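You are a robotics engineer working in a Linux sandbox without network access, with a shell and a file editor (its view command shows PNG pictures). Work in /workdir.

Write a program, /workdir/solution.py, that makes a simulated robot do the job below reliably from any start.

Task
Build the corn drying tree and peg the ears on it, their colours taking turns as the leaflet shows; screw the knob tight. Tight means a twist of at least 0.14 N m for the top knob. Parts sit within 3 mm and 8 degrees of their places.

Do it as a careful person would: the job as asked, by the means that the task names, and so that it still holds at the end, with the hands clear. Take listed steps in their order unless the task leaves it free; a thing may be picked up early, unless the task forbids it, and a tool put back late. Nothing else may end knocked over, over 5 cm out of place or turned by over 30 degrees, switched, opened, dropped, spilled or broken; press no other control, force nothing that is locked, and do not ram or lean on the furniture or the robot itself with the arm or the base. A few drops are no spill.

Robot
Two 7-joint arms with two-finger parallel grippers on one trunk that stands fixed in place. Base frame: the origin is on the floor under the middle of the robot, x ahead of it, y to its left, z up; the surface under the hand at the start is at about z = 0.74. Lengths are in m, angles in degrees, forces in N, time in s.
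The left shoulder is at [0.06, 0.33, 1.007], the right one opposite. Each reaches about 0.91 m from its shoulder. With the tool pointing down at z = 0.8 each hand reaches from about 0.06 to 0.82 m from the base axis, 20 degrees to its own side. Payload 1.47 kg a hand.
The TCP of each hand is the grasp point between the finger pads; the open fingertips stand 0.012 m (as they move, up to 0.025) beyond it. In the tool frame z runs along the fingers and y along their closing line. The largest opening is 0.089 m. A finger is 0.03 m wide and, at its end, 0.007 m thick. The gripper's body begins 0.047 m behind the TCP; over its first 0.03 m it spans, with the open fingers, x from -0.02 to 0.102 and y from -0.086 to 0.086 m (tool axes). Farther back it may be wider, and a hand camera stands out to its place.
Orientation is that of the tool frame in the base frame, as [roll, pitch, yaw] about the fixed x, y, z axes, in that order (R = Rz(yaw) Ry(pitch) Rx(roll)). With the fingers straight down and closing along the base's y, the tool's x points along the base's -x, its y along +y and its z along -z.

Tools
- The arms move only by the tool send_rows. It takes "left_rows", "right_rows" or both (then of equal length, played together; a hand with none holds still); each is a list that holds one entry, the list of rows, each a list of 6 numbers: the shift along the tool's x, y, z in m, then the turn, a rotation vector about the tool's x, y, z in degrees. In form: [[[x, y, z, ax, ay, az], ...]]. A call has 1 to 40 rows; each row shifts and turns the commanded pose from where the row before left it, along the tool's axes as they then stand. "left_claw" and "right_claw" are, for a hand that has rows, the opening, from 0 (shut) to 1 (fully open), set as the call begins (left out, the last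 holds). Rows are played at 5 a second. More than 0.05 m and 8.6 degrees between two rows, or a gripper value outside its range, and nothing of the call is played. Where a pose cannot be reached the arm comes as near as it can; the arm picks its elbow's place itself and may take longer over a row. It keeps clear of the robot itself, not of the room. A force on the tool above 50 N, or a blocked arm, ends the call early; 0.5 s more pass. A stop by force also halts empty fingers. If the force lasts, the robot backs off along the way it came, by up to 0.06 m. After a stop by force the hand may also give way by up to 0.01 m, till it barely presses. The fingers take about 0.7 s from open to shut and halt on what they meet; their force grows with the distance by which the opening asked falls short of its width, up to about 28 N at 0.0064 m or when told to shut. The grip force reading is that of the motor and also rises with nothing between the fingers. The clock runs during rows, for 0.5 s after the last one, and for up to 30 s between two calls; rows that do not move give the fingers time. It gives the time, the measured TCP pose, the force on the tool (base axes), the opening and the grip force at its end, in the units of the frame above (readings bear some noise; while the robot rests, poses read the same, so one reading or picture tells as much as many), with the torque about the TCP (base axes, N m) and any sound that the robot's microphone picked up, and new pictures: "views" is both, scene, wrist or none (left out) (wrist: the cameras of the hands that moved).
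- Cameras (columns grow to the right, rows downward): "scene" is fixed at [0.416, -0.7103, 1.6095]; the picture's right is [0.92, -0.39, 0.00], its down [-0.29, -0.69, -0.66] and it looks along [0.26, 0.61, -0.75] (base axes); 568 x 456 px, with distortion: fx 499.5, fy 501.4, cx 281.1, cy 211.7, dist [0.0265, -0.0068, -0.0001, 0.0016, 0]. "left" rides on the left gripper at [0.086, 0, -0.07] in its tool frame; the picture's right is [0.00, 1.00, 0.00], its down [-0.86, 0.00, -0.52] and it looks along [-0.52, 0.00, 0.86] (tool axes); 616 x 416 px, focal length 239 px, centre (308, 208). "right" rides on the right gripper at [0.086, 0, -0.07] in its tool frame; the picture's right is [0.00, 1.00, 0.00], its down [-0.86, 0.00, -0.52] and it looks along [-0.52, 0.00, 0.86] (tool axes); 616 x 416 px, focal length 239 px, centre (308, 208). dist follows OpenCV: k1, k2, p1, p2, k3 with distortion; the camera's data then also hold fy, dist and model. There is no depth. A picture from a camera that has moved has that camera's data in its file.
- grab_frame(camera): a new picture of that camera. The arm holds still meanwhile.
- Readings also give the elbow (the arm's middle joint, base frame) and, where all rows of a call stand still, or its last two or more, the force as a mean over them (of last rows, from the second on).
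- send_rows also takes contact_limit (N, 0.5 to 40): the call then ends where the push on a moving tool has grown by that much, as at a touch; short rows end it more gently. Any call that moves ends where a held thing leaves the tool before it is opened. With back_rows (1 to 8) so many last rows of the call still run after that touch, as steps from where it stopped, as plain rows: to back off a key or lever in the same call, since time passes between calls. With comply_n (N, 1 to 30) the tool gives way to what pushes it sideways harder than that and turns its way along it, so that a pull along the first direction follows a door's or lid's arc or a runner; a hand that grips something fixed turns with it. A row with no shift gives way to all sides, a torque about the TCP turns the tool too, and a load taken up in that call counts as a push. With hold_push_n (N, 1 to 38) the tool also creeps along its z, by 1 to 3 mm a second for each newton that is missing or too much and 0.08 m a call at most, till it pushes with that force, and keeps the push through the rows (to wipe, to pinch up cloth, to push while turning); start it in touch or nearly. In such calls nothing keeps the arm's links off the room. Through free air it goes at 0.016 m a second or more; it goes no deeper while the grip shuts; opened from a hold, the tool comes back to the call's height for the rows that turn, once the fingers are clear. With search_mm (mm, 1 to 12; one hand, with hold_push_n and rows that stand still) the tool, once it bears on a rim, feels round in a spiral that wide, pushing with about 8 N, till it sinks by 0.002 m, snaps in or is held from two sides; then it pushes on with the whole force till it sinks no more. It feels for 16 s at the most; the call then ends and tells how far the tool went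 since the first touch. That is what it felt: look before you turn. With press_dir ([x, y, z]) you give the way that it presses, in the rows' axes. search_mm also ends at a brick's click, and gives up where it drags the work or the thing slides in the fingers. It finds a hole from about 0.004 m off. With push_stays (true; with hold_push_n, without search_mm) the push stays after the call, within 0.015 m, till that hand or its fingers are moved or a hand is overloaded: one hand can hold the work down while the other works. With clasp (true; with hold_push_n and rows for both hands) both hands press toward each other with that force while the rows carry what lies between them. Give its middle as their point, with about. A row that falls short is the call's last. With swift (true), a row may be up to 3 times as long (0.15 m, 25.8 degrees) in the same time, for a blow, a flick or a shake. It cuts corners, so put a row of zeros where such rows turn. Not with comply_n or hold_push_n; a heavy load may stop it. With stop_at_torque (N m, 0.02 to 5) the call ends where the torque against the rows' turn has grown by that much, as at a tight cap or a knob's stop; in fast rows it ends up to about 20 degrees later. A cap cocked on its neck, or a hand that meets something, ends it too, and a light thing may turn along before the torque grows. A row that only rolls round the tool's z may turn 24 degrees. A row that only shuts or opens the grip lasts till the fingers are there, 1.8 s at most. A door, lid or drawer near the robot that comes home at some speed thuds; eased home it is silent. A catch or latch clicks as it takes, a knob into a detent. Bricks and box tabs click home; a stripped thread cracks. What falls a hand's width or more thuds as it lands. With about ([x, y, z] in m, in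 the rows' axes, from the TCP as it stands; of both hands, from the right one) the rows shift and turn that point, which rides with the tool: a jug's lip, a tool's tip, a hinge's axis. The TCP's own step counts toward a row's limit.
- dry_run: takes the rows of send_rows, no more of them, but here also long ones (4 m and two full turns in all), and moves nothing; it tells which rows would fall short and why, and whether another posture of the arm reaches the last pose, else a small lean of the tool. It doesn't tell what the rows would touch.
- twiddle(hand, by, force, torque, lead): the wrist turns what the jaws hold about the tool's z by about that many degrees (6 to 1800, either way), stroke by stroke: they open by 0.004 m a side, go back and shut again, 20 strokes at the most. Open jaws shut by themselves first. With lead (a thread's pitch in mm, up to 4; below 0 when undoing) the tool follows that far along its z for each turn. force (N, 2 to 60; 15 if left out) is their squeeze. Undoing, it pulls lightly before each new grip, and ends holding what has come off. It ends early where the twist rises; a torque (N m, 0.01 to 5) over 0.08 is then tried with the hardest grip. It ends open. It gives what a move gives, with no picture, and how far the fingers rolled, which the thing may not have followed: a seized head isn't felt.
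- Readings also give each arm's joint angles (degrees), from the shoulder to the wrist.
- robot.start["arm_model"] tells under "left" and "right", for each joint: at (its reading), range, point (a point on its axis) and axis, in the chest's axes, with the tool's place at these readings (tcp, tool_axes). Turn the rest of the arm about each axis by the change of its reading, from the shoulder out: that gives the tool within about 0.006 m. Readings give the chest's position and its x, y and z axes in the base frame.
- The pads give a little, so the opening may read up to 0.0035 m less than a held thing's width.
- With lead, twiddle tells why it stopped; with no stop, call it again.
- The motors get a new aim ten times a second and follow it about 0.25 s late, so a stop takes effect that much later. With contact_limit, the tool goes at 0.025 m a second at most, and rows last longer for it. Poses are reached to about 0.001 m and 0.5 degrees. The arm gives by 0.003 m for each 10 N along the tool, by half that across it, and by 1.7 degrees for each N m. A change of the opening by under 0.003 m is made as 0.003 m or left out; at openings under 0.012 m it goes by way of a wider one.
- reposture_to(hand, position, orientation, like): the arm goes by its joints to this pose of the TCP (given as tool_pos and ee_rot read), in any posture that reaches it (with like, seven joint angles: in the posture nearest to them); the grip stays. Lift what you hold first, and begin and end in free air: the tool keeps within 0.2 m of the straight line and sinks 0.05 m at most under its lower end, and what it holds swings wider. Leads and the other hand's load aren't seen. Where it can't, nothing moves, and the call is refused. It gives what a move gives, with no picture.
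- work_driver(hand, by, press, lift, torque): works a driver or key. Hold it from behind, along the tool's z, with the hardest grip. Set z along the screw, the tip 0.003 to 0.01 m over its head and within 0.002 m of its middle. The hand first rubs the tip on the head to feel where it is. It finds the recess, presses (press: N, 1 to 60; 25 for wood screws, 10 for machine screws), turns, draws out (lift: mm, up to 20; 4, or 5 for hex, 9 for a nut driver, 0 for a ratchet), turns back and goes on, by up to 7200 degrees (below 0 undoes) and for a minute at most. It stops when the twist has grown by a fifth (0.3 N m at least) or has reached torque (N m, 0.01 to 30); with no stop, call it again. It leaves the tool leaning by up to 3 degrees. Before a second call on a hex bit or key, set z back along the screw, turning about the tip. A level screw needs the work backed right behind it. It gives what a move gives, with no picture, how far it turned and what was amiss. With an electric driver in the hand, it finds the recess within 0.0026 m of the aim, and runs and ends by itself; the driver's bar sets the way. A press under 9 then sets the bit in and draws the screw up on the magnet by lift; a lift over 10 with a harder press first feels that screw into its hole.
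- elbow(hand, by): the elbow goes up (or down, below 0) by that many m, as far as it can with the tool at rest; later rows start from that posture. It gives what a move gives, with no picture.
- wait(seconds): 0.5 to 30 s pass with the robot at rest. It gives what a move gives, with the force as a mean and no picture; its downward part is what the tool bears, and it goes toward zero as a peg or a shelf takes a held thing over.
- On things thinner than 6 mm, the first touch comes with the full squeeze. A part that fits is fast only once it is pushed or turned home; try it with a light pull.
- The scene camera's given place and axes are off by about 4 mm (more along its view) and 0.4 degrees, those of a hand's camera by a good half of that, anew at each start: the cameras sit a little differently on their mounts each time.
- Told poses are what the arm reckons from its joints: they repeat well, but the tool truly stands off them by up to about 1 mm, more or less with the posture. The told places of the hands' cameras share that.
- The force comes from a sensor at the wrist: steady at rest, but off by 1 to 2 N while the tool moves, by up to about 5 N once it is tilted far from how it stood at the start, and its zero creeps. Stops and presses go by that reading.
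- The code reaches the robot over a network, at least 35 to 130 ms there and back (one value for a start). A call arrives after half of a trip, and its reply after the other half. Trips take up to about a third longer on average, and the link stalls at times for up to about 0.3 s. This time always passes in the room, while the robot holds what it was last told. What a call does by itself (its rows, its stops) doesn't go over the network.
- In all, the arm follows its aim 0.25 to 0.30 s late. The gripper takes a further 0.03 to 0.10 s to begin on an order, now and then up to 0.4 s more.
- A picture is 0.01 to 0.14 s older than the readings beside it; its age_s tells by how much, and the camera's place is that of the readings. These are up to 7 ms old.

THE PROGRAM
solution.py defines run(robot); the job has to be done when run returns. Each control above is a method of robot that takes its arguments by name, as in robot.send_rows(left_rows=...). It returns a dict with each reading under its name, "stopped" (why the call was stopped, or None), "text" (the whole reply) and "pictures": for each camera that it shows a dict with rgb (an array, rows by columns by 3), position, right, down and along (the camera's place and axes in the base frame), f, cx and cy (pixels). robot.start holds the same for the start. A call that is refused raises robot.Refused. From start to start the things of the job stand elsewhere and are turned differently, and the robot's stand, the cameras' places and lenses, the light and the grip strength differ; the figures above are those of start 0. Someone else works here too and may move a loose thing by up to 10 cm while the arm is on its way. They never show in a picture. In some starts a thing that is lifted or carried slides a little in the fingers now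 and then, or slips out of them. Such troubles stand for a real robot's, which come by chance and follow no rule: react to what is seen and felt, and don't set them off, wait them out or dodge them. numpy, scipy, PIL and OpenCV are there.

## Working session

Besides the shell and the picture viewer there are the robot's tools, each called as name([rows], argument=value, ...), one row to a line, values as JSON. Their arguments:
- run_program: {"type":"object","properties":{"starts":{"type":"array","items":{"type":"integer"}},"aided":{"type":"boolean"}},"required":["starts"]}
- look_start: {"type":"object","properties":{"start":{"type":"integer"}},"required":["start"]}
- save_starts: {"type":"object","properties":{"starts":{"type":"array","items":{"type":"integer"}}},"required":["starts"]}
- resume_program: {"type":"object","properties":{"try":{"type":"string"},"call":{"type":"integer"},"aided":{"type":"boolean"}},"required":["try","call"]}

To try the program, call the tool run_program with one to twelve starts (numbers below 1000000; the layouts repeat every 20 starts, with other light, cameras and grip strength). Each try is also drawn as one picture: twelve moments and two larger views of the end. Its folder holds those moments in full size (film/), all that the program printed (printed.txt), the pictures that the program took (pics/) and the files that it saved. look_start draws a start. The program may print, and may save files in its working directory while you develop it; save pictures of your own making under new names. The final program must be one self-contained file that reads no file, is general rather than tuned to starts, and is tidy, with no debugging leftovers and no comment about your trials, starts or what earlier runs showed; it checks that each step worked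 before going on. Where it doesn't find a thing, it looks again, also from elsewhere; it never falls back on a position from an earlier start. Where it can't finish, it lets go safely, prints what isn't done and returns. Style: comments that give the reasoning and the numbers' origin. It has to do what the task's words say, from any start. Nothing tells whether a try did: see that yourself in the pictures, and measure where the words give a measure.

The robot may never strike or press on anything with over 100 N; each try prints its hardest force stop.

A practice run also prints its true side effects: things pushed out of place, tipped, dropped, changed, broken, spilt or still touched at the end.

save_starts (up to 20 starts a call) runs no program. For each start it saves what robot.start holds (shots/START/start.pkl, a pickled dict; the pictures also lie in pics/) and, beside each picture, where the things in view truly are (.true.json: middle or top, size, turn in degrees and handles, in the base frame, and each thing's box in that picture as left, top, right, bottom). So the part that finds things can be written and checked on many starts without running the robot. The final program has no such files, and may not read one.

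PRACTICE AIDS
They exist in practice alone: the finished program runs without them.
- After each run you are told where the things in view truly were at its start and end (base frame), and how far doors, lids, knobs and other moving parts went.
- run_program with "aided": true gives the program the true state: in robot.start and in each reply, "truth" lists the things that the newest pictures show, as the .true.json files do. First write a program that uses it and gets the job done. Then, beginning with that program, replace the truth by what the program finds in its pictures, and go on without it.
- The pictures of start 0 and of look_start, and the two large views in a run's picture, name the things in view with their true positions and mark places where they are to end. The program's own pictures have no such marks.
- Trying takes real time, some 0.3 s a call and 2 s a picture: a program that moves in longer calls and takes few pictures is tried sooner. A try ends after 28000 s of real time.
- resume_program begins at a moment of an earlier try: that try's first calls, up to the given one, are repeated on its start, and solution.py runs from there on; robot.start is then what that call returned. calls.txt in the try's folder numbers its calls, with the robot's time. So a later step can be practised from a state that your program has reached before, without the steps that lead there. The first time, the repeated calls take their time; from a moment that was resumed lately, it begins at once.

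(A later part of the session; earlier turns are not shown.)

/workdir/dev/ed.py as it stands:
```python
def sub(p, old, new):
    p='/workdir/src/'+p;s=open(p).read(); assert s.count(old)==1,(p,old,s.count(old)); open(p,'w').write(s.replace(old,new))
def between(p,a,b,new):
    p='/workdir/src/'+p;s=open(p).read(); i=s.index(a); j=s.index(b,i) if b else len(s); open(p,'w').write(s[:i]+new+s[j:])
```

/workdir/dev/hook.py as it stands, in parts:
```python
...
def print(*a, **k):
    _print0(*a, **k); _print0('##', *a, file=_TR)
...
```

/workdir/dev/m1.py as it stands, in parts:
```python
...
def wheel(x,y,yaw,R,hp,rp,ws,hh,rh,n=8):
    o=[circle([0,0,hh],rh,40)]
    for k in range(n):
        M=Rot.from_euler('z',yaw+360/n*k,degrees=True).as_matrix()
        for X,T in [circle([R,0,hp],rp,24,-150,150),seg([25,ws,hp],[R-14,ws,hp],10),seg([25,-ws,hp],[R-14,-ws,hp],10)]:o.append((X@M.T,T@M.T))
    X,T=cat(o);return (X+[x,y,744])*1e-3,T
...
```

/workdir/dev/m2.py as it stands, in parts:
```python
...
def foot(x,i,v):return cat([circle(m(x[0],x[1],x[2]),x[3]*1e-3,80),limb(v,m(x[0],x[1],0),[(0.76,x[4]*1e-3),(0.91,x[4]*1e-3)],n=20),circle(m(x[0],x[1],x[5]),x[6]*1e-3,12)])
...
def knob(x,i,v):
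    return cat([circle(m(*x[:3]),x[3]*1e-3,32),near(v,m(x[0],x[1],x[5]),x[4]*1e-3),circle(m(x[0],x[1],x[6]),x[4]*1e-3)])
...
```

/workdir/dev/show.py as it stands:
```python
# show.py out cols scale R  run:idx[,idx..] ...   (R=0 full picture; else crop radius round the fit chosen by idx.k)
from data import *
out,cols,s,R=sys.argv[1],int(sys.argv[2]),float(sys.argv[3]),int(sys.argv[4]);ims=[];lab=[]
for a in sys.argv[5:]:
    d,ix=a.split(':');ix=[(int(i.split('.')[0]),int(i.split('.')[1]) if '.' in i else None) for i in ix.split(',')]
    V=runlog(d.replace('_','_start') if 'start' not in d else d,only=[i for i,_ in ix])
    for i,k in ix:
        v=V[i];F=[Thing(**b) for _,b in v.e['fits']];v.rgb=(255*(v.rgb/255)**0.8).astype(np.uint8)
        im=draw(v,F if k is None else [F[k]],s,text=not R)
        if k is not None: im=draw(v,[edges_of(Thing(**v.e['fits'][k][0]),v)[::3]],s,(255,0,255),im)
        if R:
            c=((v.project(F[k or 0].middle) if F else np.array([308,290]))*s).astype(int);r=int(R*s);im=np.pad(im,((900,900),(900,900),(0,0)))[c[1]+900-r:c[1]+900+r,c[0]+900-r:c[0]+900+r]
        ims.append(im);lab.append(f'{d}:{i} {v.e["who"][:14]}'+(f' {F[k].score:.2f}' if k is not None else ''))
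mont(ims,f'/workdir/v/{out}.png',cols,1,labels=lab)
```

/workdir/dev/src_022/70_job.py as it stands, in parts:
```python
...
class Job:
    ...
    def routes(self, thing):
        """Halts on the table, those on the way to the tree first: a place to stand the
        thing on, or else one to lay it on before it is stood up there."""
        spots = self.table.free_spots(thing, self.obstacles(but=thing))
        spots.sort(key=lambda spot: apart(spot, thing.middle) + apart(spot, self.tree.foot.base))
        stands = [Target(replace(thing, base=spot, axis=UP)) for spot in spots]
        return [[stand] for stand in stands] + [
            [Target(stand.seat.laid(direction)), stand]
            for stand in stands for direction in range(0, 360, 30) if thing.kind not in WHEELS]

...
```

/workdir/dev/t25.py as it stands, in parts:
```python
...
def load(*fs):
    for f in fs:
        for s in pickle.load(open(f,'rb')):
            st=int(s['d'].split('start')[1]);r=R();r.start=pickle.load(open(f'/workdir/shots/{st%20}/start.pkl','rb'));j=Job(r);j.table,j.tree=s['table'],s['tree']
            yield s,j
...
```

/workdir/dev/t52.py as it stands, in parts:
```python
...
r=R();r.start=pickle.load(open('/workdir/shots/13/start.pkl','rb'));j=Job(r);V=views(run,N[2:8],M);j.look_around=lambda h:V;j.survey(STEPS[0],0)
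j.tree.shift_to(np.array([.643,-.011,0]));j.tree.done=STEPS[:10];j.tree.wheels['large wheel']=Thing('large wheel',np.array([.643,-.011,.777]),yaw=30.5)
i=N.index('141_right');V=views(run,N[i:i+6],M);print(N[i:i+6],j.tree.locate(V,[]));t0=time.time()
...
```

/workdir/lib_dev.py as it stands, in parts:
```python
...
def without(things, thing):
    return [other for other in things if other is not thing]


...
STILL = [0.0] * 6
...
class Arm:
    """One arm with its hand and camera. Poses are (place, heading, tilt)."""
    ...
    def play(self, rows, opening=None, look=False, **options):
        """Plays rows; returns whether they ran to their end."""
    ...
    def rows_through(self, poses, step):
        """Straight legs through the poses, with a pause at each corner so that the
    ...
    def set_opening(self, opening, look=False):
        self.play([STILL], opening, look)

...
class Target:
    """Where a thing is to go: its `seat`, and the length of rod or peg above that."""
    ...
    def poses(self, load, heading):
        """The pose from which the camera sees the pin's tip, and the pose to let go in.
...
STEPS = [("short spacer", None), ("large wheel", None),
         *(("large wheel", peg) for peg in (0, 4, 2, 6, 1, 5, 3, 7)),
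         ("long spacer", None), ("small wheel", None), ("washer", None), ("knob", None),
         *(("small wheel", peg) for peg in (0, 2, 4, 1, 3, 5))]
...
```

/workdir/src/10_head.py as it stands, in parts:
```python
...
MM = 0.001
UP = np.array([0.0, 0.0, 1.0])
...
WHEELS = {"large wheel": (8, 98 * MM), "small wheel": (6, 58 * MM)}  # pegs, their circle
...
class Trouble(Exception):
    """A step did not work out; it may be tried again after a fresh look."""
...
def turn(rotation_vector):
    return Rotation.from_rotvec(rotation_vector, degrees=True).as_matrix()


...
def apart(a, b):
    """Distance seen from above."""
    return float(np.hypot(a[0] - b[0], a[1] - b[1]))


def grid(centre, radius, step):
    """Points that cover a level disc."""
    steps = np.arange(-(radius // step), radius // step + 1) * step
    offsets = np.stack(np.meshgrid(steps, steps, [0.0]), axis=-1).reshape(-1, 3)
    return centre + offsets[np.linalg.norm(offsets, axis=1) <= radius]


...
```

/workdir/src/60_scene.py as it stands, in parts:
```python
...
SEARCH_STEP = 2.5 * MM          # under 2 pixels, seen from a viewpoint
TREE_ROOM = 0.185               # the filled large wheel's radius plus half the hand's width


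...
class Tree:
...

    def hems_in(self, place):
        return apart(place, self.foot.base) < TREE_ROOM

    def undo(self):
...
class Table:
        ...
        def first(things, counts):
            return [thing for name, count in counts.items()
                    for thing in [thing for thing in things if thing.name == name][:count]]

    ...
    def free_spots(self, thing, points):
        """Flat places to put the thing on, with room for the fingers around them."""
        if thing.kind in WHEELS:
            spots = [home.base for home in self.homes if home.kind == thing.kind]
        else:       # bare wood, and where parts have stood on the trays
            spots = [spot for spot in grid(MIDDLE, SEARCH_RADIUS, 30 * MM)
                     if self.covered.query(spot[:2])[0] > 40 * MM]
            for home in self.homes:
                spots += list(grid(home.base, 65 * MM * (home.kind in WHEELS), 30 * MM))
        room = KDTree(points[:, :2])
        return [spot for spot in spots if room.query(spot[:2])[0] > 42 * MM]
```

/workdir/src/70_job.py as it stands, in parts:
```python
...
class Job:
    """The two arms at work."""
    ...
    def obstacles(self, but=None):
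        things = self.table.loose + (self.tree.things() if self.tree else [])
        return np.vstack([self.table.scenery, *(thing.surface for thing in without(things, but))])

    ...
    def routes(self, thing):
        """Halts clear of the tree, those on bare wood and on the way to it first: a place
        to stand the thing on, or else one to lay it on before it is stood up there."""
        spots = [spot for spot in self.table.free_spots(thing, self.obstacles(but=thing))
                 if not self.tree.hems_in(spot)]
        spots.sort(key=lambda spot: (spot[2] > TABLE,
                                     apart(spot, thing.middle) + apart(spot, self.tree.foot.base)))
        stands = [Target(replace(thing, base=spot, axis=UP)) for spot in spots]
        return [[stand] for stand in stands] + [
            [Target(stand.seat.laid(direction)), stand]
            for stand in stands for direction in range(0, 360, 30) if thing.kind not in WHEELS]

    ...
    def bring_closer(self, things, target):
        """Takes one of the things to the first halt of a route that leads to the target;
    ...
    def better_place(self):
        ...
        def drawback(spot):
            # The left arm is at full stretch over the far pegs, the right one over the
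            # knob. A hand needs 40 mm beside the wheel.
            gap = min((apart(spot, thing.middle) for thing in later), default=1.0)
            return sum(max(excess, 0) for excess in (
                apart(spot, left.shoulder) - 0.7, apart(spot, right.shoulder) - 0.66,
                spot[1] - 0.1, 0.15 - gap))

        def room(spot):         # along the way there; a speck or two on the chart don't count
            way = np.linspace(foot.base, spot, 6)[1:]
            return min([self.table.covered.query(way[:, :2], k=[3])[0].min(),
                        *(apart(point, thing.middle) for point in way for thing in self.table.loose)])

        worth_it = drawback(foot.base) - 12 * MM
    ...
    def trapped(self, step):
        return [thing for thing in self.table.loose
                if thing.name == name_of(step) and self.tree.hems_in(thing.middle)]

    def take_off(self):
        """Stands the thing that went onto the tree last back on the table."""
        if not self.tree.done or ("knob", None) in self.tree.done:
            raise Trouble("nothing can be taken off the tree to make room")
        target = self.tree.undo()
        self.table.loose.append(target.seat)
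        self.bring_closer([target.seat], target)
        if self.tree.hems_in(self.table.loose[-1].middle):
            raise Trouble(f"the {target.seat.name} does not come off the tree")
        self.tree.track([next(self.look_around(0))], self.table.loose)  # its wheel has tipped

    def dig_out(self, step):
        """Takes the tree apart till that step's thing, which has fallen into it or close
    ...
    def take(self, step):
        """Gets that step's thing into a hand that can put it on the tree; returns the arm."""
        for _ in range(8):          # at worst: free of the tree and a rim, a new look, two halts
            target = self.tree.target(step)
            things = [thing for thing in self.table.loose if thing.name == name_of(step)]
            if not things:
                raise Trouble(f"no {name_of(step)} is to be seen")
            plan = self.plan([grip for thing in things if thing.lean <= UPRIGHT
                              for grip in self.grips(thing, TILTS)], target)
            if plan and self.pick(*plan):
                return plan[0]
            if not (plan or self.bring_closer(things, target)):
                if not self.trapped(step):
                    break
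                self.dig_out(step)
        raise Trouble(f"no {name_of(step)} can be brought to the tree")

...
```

```bash
cd /workdir/dev && python3 - <<'E'
from ed import *
sub('60_scene.py','''TREE_ROOM = 0.185               # the filled large wheel's radius plus half the hand's width
''','''# Beside the filled large wheel a hand needs 40 mm, and half its width for a fallen thing.
TREE_ROOM, WIDE_TREE_ROOM = 0.15, 0.185
''')
sub('60_scene.py','''    def hems_in(self, place):
        return apart(place, self.foot.base) < TREE_ROOM
''','''    def hems_in(self, thing):
        return apart(thing.middle, self.foot.base) < (WIDE_TREE_ROOM if thing.upset else TREE_ROOM)
''')
sub('60_scene.py','''            for home in self.homes:
                spots += list(grid(home.base, 65 * MM * (home.kind in WHEELS), 30 * MM))
''','''            for home in self.homes:
                if home.kind not in WHEELS:
                    spots.append(home.base)
                elif thing.upset:       # else the wheel may be wanted back there next
                    spots += list(grid(home.base, 65 * MM, 30 * MM))
''')
between('70_job.py','''        """Halts clear of the tree, those''','        return [[stand] for','''        """Halts on the table, those on the way to the tree first: a place to stand the
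        thing on, or else one to lay it on before it is stood up there."""
        spots = self.table.free_spots(thing, self.obstacles(but=thing))
        spots.sort(key=lambda spot: apart(spot, thing.middle) + apart(spot, self.tree.foot.base))
        seats = [replace(thing, base=spot, axis=UP) for spot in spots]
        stands = [Target(seat) for seat in seats if not self.tree.hems_in(seat)]
''')
sub('70_job.py','''            # The left arm is at full stretch over the far pegs, the right one over the
            # knob. A hand needs 40 mm beside the wheel.
''','''            # The left arm is at full stretch over the far pegs, the right one over the knob.
''')
sub('70_job.py','0.15 - gap))','TREE_ROOM - gap))')
sub('70_job.py','''            return min([self.table.covered.query(way[:, :2], k=[3])[0].min(),
                        *(apart(point, thing.middle) for point in way for thing in self.table.loose)])
''','''            return min(self.table.covered.query(way[:, :2], k=[3])[0].min(),
                       *(apart(point, thing.middle) for point in way for thing in self.table.loose))
''')
E
python3 t51.py; for r in 120 121; do python3 t50.py 015_start$r > /tmp/o$r 2>&1 & done; wait; cat /tmp/o12[01]
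```

```text
['141_right', '142_right', '143_right', '147_left', '148_left', '149_left'] True
True 16.721055030822754 [(array([ 0.57 , -0.021,  0.766]), array([-0.986,  0.128, -0.106]), np.float64(0.8809523809523809))]
015_start120 rounds 1 [ 0.617 -0.1    0.74 ] 20 13.3 s; area [ 0.367 -0.698] [1.297 0.623] min (np.float64(0.86), 'knob')
   was r h90 t-20 [0.54 0.03]; sma r h20 t12 [ 0.72 -0.36]; lon r h90 t46 [ 0.75 -0.18]; red r h65 t24 [ 0.78 -0.09]; red r h45 t-10 [ 0.45 -0.12]; red r h15 t12 [ 0.75 -0.03]; red r h35 t0 [0.6  0.06]; yel r h45 t12 [0.72 0.03]; yel r h35 t0 [ 0.44 -0.18]; yel r h45 t-20 [0.66 0.06]; yel l h-55 t24 [0.78 0.03]; lar r h-70 t58 [ 0.54 -0.36]; 22
015_start121 rounds 1 [0.68  0.006 0.74 ] 20 13.0 s; area [ 0.415 -0.698] [1.295 0.688] min (np.float64(0.85), 'cream ear')
   was r h-65 t-10 [0.57 0.09]; sma r h15 t12 [ 0.78 -0.28]; lon l h-95 t46 [0.66 0.12]; red l h-55 t34 [0.81 0.03]; red r h65 t0 [0.5  0.01]; red r h75 t34 [ 0.84 -0.09]; red l h-25 t0 [0.72 0.12]; yel l h-75 t34 [0.78 0.09]; yel l h-55 t0 [0.6  0.15]; yel r h25 t0 [ 0.48 -0.12]; yel r h-5 t34 [ 0.81 -0.03]; lar r h105 t58 [ 0.59 -0.28]; 21Traceback (most recent call last):
  File "/workdir/dev/t51.py", line 21, in <module>
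    try:j.take(STEPS[10])
        ~~~~~~^^^^^^^^^^^
  File "/workdir/lib_dev.py", line 1732, in take
    if not self.trapped(step):
           ~~~~~~~~~~~~^^^^^^
  File "/workdir/lib_dev.py", line 1694, in trapped
    if thing.name == name_of(step) and self.tree.hems_in(thing.middle)]
                                       ~~~~~~~~~~~~~~~~~^^^^^^^^^^^^^^
  File "/workdir/lib_dev.py", line 1248, in hems_in
    return apart(thing.middle, self.foot.base) < (WIDE_TREE_ROOM if thing.upset else TREE_ROOM)
                 ^^^^^^^^^^^^
AttributeError: 'numpy.ndarray' object has no attribute 'middle'
```

```bash
cd /workdir/dev && python3 - <<'E'
from ed import *
sub('70_job.py','self.tree.hems_in(thing.middle)]','self.tree.hems_in(thing)]')
sub('70_job.py','self.tree.hems_in(self.table.loose[-1].middle)','self.tree.hems_in(self.table.loose[-1])')
E
python3 t51.py; cat > drop3.py <<'E'


# ---- dev: open the fingers over the tree, to practise the recovery ----
_move0 = Arm.move; _rng = []; _dropped = Counter()
P_DROP = {'short spacer': 1, 'long spacer': 1, 'washer': 1}
def _move1(s, *poses, step=0.04, **o):
    import sys
    if not _rng: _rng.append(np.random.default_rng(int(abs(s.robot.start['left_tool_pos'][0]) * 1e4)))
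    r = _rng[0]; f = sys._getframe(1); names = []
    while f: names.append(f.f_code.co_name); f = f.f_back
    if s.load and names[0] == 'go' and 'set_down' not in names and 'dig_out' not in names and apart(s.place, poses[-1][0]) > 0.05 \
            and _dropped[s.load.thing.name] < 1:
        _dropped[s.load.thing.name] += 1
        if r.random() < P_DROP.get(s.load.thing.kind, 0):
            rows = s.rows_through(poses, step); d = r.uniform(0.04, 0.12); p, A = s.aim, s.aim_axes
            for k, row in enumerate(rows, 1):
                p = p + A @ row[:3]; A = A @ turn(row[3:])
                if apart(p, poses[-1][0]) < d: break
            s.play(rows[:k]); s.play(rows[k:k + 2] + [STILL], s.opening + 4 * MM); print('DROP', s.load.thing.name, round(apart(p, poses[-1][0]), 3), s.reply['time']); s.set_opening(0)
            raise Trouble('dev')
    return _move0(s, *poses, step=step, **o)
Arm.move = _move1
_insist0 = Job.insist
Job.insist = lambda s, step: STEPS.index(step) > 12 or _insist0(s, step)
_take_off0 = Job.take_off
def _take_off1(s):
    _TR.write(f'## OFF {s.tree.done[-1:]}\n'); _take_off0(s)
Job.take_off = _take_off1
E
cd ..; ./build.sh dev/drop3.py
```

```text
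['141_right', '142_right', '143_right', '147_left', '148_left', '149_left'] True
True 17.316436052322388 [(array([ 0.57 , -0.021,  0.766]), array([-0.986,  0.128, -0.106]), np.float64(0.8809523809523809))]
OK
red r h15 t24 [ 0.78 -0.09]; red r h35 t0 [0.54 0.12]; red r h25 t0 [ 0.47 -0.1 ]; red l h-25 t12 [0.72 0.12]; yel l h-35 t24 [0.78 0.09]; yel l h-25 t0 [0.46 0.01]; yel l h-5 t24 [0.81 0.15]; yel l h-65 t34 [0.87 0.12]; lar l h45 t58 [ 0.54 -0.29]; lon r h173 t-10 bed[ 0.6  -0.48]; lar r h-45 t12 16.565260410308838
1880 solution.py
```

run_program(starts=[162,163,165,166], aided=true)

```text
start 162: the program ran to its end; ended at 1077 s after 287 calls; force stops 0; side effects: tree washer is still touched; picture: runs/025_start162/film.png
truly, at the start (base frame, m): drying tree foot middle [0.571, -0.033, 0.827], turned -98.0 degrees; short spacer middle [0.338, -0.044, 0.754], turned -92.0 degrees; large peg wheel middle [0.439, -0.341, 0.758], turned -89.0 degrees; yellow corn ear middle [0.625, 0.286, 0.776], turned -90.0 degrees; red corn ear middle [0.416, 0.232, 0.776], turned -63.0 degrees; yellow corn ear middle [0.681, 0.257, 0.772], turned 25.0 degrees; red corn ear middle [0.408, 0.36, 0.772], turned -78.0 degrees; yellow corn ear middle [0.379, 0.136, 0.776], turned -176.0 degrees; red corn ear middle [0.685, 0.319, 0.772], turned 9.0 degrees; yellow corn ear middle [0.566, 0.4, 0.772], turned -139.0 degrees; red corn ear middle [0.495, 0.154, 0.776], turned -90.0 degrees; long spacer middle [0.333, -0.157, 0.774], turned -92.0 degrees; small peg wheel middle [0.621, -0.339, 0.758], turned -89.0 degrees; purple corn ear middle [0.614, 0.17, 0.776], turned 66.0 degrees; cream corn ear middle [0.568, 0.246, 0.776], turned 134.0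 degrees; purple corn ear middle [0.47, 0.365, 0.772], turned 101.0 degrees
truly, at the end (base frame, m): drying tree foot middle [0.571, -0.033, 0.827], turned -98.0 degrees; short spacer middle [0.571, -0.033, 0.767], turned 179.0 degrees; large peg wheel middle [0.571, -0.033, 0.791], turned -58.0 degrees; yellow corn ear middle [0.487, -0.084, 0.817], turned -132.0 degrees; red corn ear middle [0.475, -0.01, 0.817], turned -87.0 degrees; yellow corn ear middle [0.519, 0.051, 0.817], turned 50.0 degrees; red corn ear middle [0.593, 0.062, 0.817], turned -143.0 degrees; yellow corn ear middle [0.622, -0.116, 0.817], turned 126.0 degrees; red corn ear middle [0.548, -0.128, 0.817], turned -47.0 degrees; yellow corn ear middle [0.654, 0.019, 0.817], turned -172.0 degrees; red corn ear middle [0.666, -0.055, 0.817], turned -62.0 degrees; long spacer middle [0.571, -0.033, 0.833], turned -98.0 degrees; small peg wheel middle [0.571, -0.033, 0.877], turned -60.0 degrees; purple corn ear middle [0.613, 0.17, 0.776], turned 65.0 degrees; cream corn ear middle [0.567, 0.247, 0.776], turned 134.0 degrees; purple corn ear middle [0.47, 0.365, 0.772], turned 101.0 degrees
DROP short spacer 0.067 58.1
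Mishap: dev
DROP long spacer 0.033 420.9
Mishap: dev
DROP washer 0.07 566.8
Mishap: dev
Mishap: no washer is to be seen
Mishap: no washer is to be seen
Mishap: no washer is to be seen
Mishap: no washer is to be seen
Mishap: no washer is to be seen
Not done: the tree lacks 1 x washer, 1 x knob, 3 x purple ear, 3 x cream ear
Not done: the knob is not tight.
real 1275 cpu 276 pics 161

start 163: the program ran to its end; ended at 702 s after 211 calls; force stops 0; side effects: none; picture: runs/025_start163/film.png
truly, at the start (base frame, m): drying tree foot middle [0.502, 0.069, 0.827], turned -70.0 degrees; short spacer middle [0.304, 0.066, 0.754], turned -91.0 degrees; large peg wheel middle [0.388, -0.26, 0.758], turned -90.0 degrees; yellow corn ear middle [0.586, 0.401, 0.776], turned -37.0 degrees; red corn ear middle [0.312, 0.477, 0.772], turned -66.0 degrees; yellow corn ear middle [0.596, 0.459, 0.772], turned 56.0 degrees; red corn ear middle [0.337, 0.396, 0.776], turned 115.0 degrees; yellow corn ear middle [0.315, 0.254, 0.776], turned -90.0 degrees; red corn ear middle [0.445, 0.32, 0.776], turned -90.0 degrees; yellow corn ear middle [0.5, 0.465, 0.772], turned 93.0 degrees; red corn ear middle [0.365, 0.227, 0.776], turned -157.0 degrees; small peg wheel middle [0.57, -0.26, 0.758], turned -90.0 degrees; purple corn ear middle [0.554, 0.293, 0.776], turned 121.0 degrees; cream corn ear middle [0.445, 0.386, 0.776], turned -90.0 degrees; purple corn ear middle [0.398, 0.343, 0.776], turned -72.0 degrees; cream corn ear middle [0.429, 0.458, 0.772], turned -162.0 degrees
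truly, at the end (base frame, m): drying tree foot middle [0.502, 0.069, 0.827], turned -70.0 degrees; short spacer middle [0.503, 0.068, 0.767], turned -59.0 degrees; large peg wheel middle [0.503, 0.069, 0.791], turned -66.0 degrees; yellow corn ear middle [0.463, 0.159, 0.817], turned -64.0 degrees; red corn ear middle [0.538, 0.161, 0.817], turned -122.0 degrees; yellow corn ear middle [0.413, 0.029, 0.817], turned -27.0 degrees; red corn ear middle [0.467, -0.023, 0.817], turned 59.0 degrees; yellow corn ear middle [0.542, -0.02, 0.817], turned -107.0 degrees; red corn ear middle [0.411, 0.104, 0.817], turned -123.0 degrees; yellow corn ear middle [0.592, 0.108, 0.817], turned 58.0 degrees; red corn ear middle [0.593, 0.033, 0.817], turned 140.0 degrees; long spacer middle [0.503, 0.068, 0.833], turned 140.0 degrees; small peg wheel middle [0.503, 0.068, 0.877], turned -68.0 degrees; purple corn ear middle [0.553, 0.293, 0.776], turned 121.0 degrees; cream corn ear middle [0.444, 0.386, 0.776], turned -90.0 degrees; purple corn ear middle [0.397, 0.343, 0.776], turned -72.0 degrees
DROP short spacer 0.066 53.7
Mishap: dev
DROP long spacer 0.066 341.3
Mishap: dev
DROP washer 0.035 520.1
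Mishap: dev
Not done: the tree lacks 1 x knob, 3 x purple ear, 3 x cream ear
Not done: the knob is not tight.
real 850 cpu 121 pics 81

start 165: the program ran to its end; ended at 505 s after 92 calls; force stops 0; side effects: none; picture: runs/025_start165/film.png
truly, at the start (base frame, m): drying tree foot middle [0.641, -0.04, 0.827], turned -86.0 degrees; short spacer middle [0.396, 0.04, 0.754], turned -83.0 degrees; large peg wheel middle [0.488, -0.31, 0.758], turned -90.0 degrees; yellow corn ear middle [0.675, 0.336, 0.776], turned -90.0 degrees; red corn ear middle [0.442, 0.43, 0.772], turned 117.0 degrees; yellow corn ear middle [0.621, 0.229, 0.776], turned -156.0 degrees; red corn ear middle [0.364, 0.369, 0.772], turned -123.0 degrees; yellow corn ear middle [0.662, 0.178, 0.776], turned 107.0 degrees; red corn ear middle [0.726, 0.337, 0.772], turned 59.0 degrees; yellow corn ear middle [0.599, 0.355, 0.776], turned -46.0 degrees; red corn ear middle [0.545, 0.204, 0.776], turned -90.0 degrees; long spacer middle [0.411, -0.072, 0.774], turned -83.0 degrees; small peg wheel middle [0.67, -0.31, 0.758], turned -90.0 degrees; purple corn ear middle [0.675, 0.27, 0.776], turned -90.0 degrees; cream corn ear middle [0.571, 0.444, 0.772], turned -111.0 degrees; purple corn ear middle [0.508, 0.267, 0.776], turned -84.0 degrees
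truly, at the end (base frame, m): drying tree foot middle [0.641, -0.04, 0.827], turned -86.0 degrees; short spacer middle [0.685, 0.148, 0.753], turned 91.0 degrees; large peg wheel middle [0.488, -0.31, 0.758], turned -90.0 degrees; red corn ear middle [0.442, 0.43, 0.772], turned 117.0 degrees; yellow corn ear middle [0.621, 0.229, 0.776], turned -156.0 degrees; red corn ear middle [0.364, 0.369, 0.772], turned -123.0 degrees; yellow corn ear middle [0.662, 0.178, 0.776], turned 107.0 degrees; red corn ear middle [0.726, 0.337, 0.772], turned 59.0 degrees; red corn ear middle [0.545, 0.204, 0.776], turned -90.0 degrees; long spacer middle [0.411, -0.072, 0.774], turned -83.0 degrees; small peg wheel middle [0.67, -0.31, 0.758], turned -90.0 degrees; purple corn ear middle [0.508, 0.267, 0.776], turned -84.0 degrees; cream corn ear middle [0.505, 0.434, 0.772], turned -63.0 degrees; purple corn ear middle [0.433, 0.181, 0.776], turned 9.0 degrees; cream corn ear middle [0.496, 0.196, 0.776], turned 57.0 degrees; brass collar middle [0.404, -0.016, 0.749], turned -83.0 degrees
DROP short spacer 0.036 70.2
Mishap: dev
Mishap: no short spacer can be brought to the tree
Mishap: no short spacer can be brought to the tree
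Mishap: no short spacer can be brought to the tree
Mishap: no short spacer can be brought to the tree
Mishap: no short spacer can be brought to the tree
Not done: the tree lacks 1 x short spacer, 1 x large wheel, 4 x yellow ear, 4 x red ear, 1 x long spacer, 1 x small wheel, 1 x washer, 1 x knob, 3 x purple ear, 3 x cream ear
Not done: the knob is not tight.
real 609 cpu 288 pics 69

start 166: the program ran to its end; ended at 1084 s after 379 calls; force stops 0; side effects: none; picture: runs/025_start166/film.png
truly, at the start (base frame, m): drying tree foot middle [0.599, 0.049, 0.827], turned -94.0 degrees; short spacer middle [0.36, 0.039, 0.754], turned -86.0 degrees; large peg wheel middle [0.438, -0.31, 0.758], turned -90.0 degrees; yellow corn ear middle [0.497, 0.251, 0.776], turned -160.0 degrees; red corn ear middle [0.37, 0.252, 0.776], turned -80.0 degrees; yellow corn ear middle [0.667, 0.395, 0.772], turned 128.0 degrees; red corn ear middle [0.473, 0.426, 0.772], turned -73.0 degrees; yellow corn ear middle [0.365, 0.204, 0.776], turned -90.0 degrees; red corn ear middle [0.679, 0.255, 0.772], turned -154.0 degrees; yellow corn ear middle [0.56, 0.336, 0.776], turned -90.0 degrees; red corn ear middle [0.495, 0.204, 0.776], turned -90.0 degrees; long spacer middle [0.369, -0.074, 0.774], turned -86.0 degrees; small peg wheel middle [0.62, -0.31, 0.758], turned -90.0 degrees; purple corn ear middle [0.592, 0.413, 0.772], turned -35.0 degrees; cream corn ear middle [0.495, 0.336, 0.776], turned -90.0 degrees; purple corn ear middle [0.406, 0.31, 0.776], turned -106.0 degrees
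truly, at the end (base frame, m): drying tree foot middle [0.599, 0.049, 0.827], turned -94.0 degrees; short spacer middle [0.599, 0.049, 0.767], turned -84.0 degrees; large peg wheel middle [0.599, 0.049, 0.791], turned -156.0 degrees; yellow corn ear middle [0.509, 0.009, 0.817], turned -160.0 degrees; red corn ear middle [0.507, 0.085, 0.817], turned -58.0 degrees; yellow corn ear middle [0.688, 0.089, 0.817], turned 79.0 degrees; red corn ear middle [0.634, 0.14, 0.817], turned 16.0 degrees; yellow corn ear middle [0.559, 0.139, 0.817], turned -61.0 degrees; red corn ear middle [0.564, -0.043, 0.817], turned 175.0 degrees; yellow corn ear middle [0.639, -0.04, 0.817], turned 166.0 degrees; red corn ear middle [0.689, 0.013, 0.817], turned -52.0 degrees; long spacer middle [0.599, 0.049, 0.833], turned 69.0 degrees; small peg wheel middle [0.599, 0.049, 0.877], turned -70.0 degrees; purple corn ear middle [0.592, 0.413, 0.772], turned -35.0 degrees; cream corn ear middle [0.495, 0.336, 0.776], turned -90.0 degrees; purple corn ear middle [0.406, 0.31, 0.776], turned -106.0 degrees
DROP short spacer 0.034 52.8
Mishap: dev
DROP long spacer 0.065 346.6
Mishap: dev
Mishap: the fingers did not close on the small wheel
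DROP washer 0.039 1029.6
Mishap: dev
Not done: the tree lacks 1 x knob, 3 x purple ear, 3 x cream ear
Not done: the knob is not tight.
real 1234 cpu 103 pics 147
```

```bash
cd /workdir && for r in 162 163 166; do echo "== $r: $(grep '^##' runs/025_start$r/trace.txt | sed "s/## //; s/'large wheel', //" | cut -c1-26 | tr '\n' ';' | cut -c1-700)"; done; grep -n "PIC" runs/025_start162/trace.txt | awk -F'[: ]' '$2>566' | head -2 | sed 's/ .*PIC/ PIC/'; grep -n "PIC" runs/025_start165/trace.txt | awk -F'[: ]' '$2>70' | head -2 | sed 's/ .*PIC/ PIC/'
```

```text
== 162: DROP short spacer 0.067 58;Mishap: dev;DROP long spacer 0.033 420;Mishap: dev;DROP washer 0.07 566.8;Mishap: dev;Mishap: no washer is to be;Mishap: no washer is to be;Mishap: no washer is to be;Mishap: no washer is to be;Mishap: no washer is to be;Not done: the tree lacks 1;Not done: the knob is not ;real 1275 cpu 276 pics 161;
== 163: DROP short spacer 0.066 53;Mishap: dev;DROP long spacer 0.066 341;Mishap: dev;DROP washer 0.035 520.1;Mishap: dev;Not done: the tree lacks 1;Not done: the knob is not ;real 850 cpu 121 pics 81;
== 166: DROP short spacer 0.034 52;Mishap: dev;DROP long spacer 0.065 346;Mishap: dev;OFF [(7)];OFF [(3)];OFF [(5)];OFF [(1)];OFF [(6)];OFF [(2)];OFF [(4)];OFF [(0)];OFF [(None)];Mishap: the fingers did no;DROP washer 0.039 1029.6;Mishap: dev;Not done: the tree lacks 1;Not done: the knob is not ;real 1234 cpu 103 pics 147;
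382:570.4 PIC71 
383:573.4 PIC72 
45:73.5 PIC9 
46:76.3 PIC10 
```

```bash
cd /workdir/dev && python3 show.py a 2 1 0 025_162:71,72,74 025_165:9
```

```text
(no output)
```

View /workdir/v/a.png

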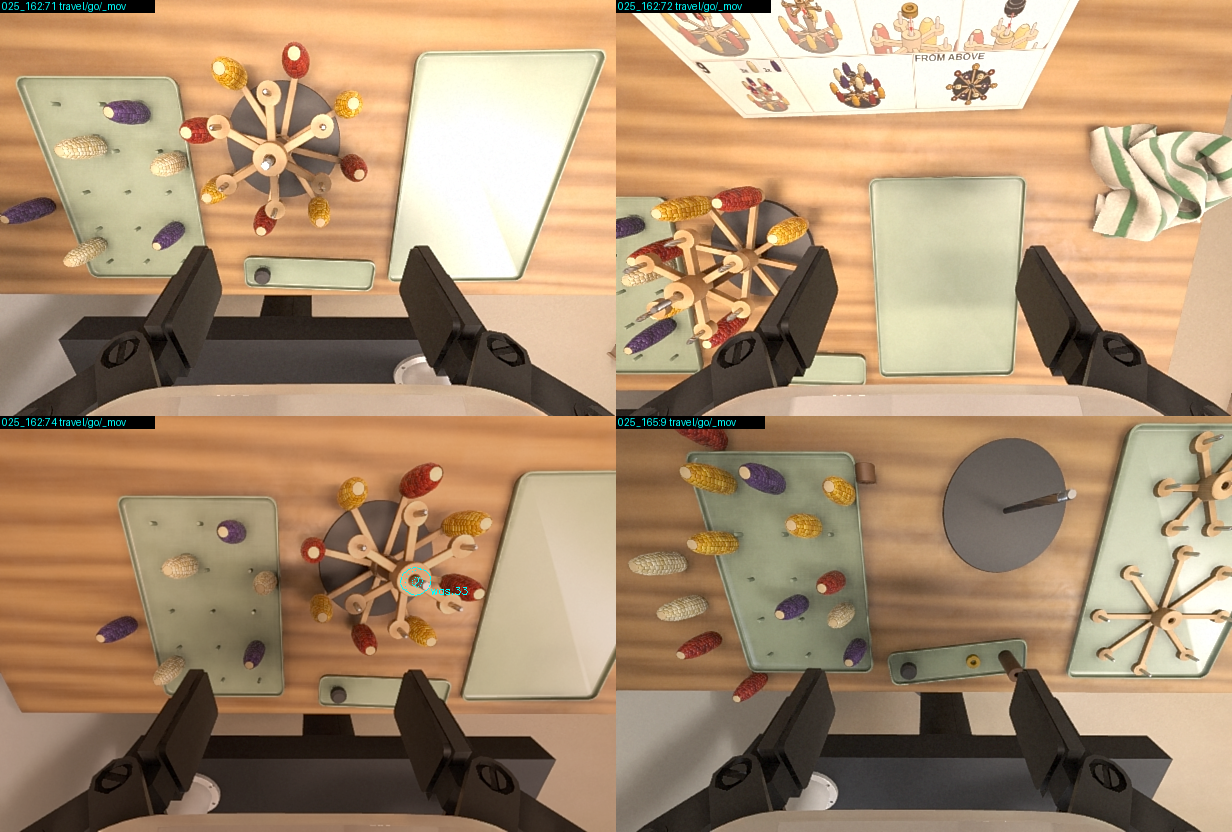

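```bash
cd /workdir/dev && python3 - <<'E'
from ed import *
sub('60_scene.py','''# Beside the filled large wheel a hand needs 40 mm, and half its width for a fallen thing.
TREE_ROOM, WIDE_TREE_ROOM = 0.15, 0.185
''','''TREE_RADIUS = 0.11              # that of the large wheel with its pads
# Room that the hand needs beside a thing. A fallen one leaves no choice of grip, so it
# takes half the hand's width.
ROOM, WIDE_ROOM = 40 * MM, 75 * MM
''')
sub('60_scene.py','''        return apart(thing.middle, self.foot.base) < (WIDE_TREE_ROOM if thing.upset else TREE_ROOM)
''','''        room = WIDE_ROOM if thing.upset else ROOM
        return apart(thing.middle, self.foot.base) < TREE_RADIUS + room
''')
sub('60_scene.py','''        room = KDTree(points[:, :2])
        return [spot for spot in spots if room.query(spot[:2])[0] > 42 * MM]
''','''        nearest = KDTree(points[:, :2])
        fallen = [other for other in without(self.loose, thing) if other.upset]
        return [spot for spot in spots if nearest.query(spot[:2])[0] > ROOM
                and all(apart(spot, other.middle) > WIDE_ROOM for other in fallen)]

    def neighbours(self, things):
        """The loose things that may be in the hand's way at these, nearest first."""
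        gaps = {other: min(apart(other.middle, thing.middle) for thing in things)
                for other in self.loose if other not in things and other.kind not in WHEELS}
        return sorted((other for other in gaps if gaps[other] < WIDE_ROOM), key=gaps.get)
''')
sub('70_job.py','TREE_ROOM - gap))','TREE_RADIUS + ROOM - gap))')
sub('70_job.py','''        for _ in range(8):          # at worst: free of the tree and a rim, a new look, two halts
''','''        for _ in range(12):         # enough to clear neighbours, tree and rim, and for two halts
''')
sub('70_job.py','''            if not (plan or self.bring_closer(things, target)):
                if not self.trapped(step):
                    break
                self.dig_out(step)
''','''            if plan or self.bring_closer(things, target) or any(
                    self.bring_closer([other], Target(other))
                    for other in self.table.neighbours(things)):
                continue
            if not self.trapped(step):
                break
            self.dig_out(step)
''')
E
sed -i "s/^P_DROP.*/P_DROP = {'short spacer': .5, 'long spacer': .8, 'washer': 1, 'large wheel': .25}/; s/r.uniform(0.04, 0.12)/r.uniform(0.06, 0.13)/" drop3.py; cd ..; ./build.sh dev/drop3.py
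```

```text
1894 solution.py
```

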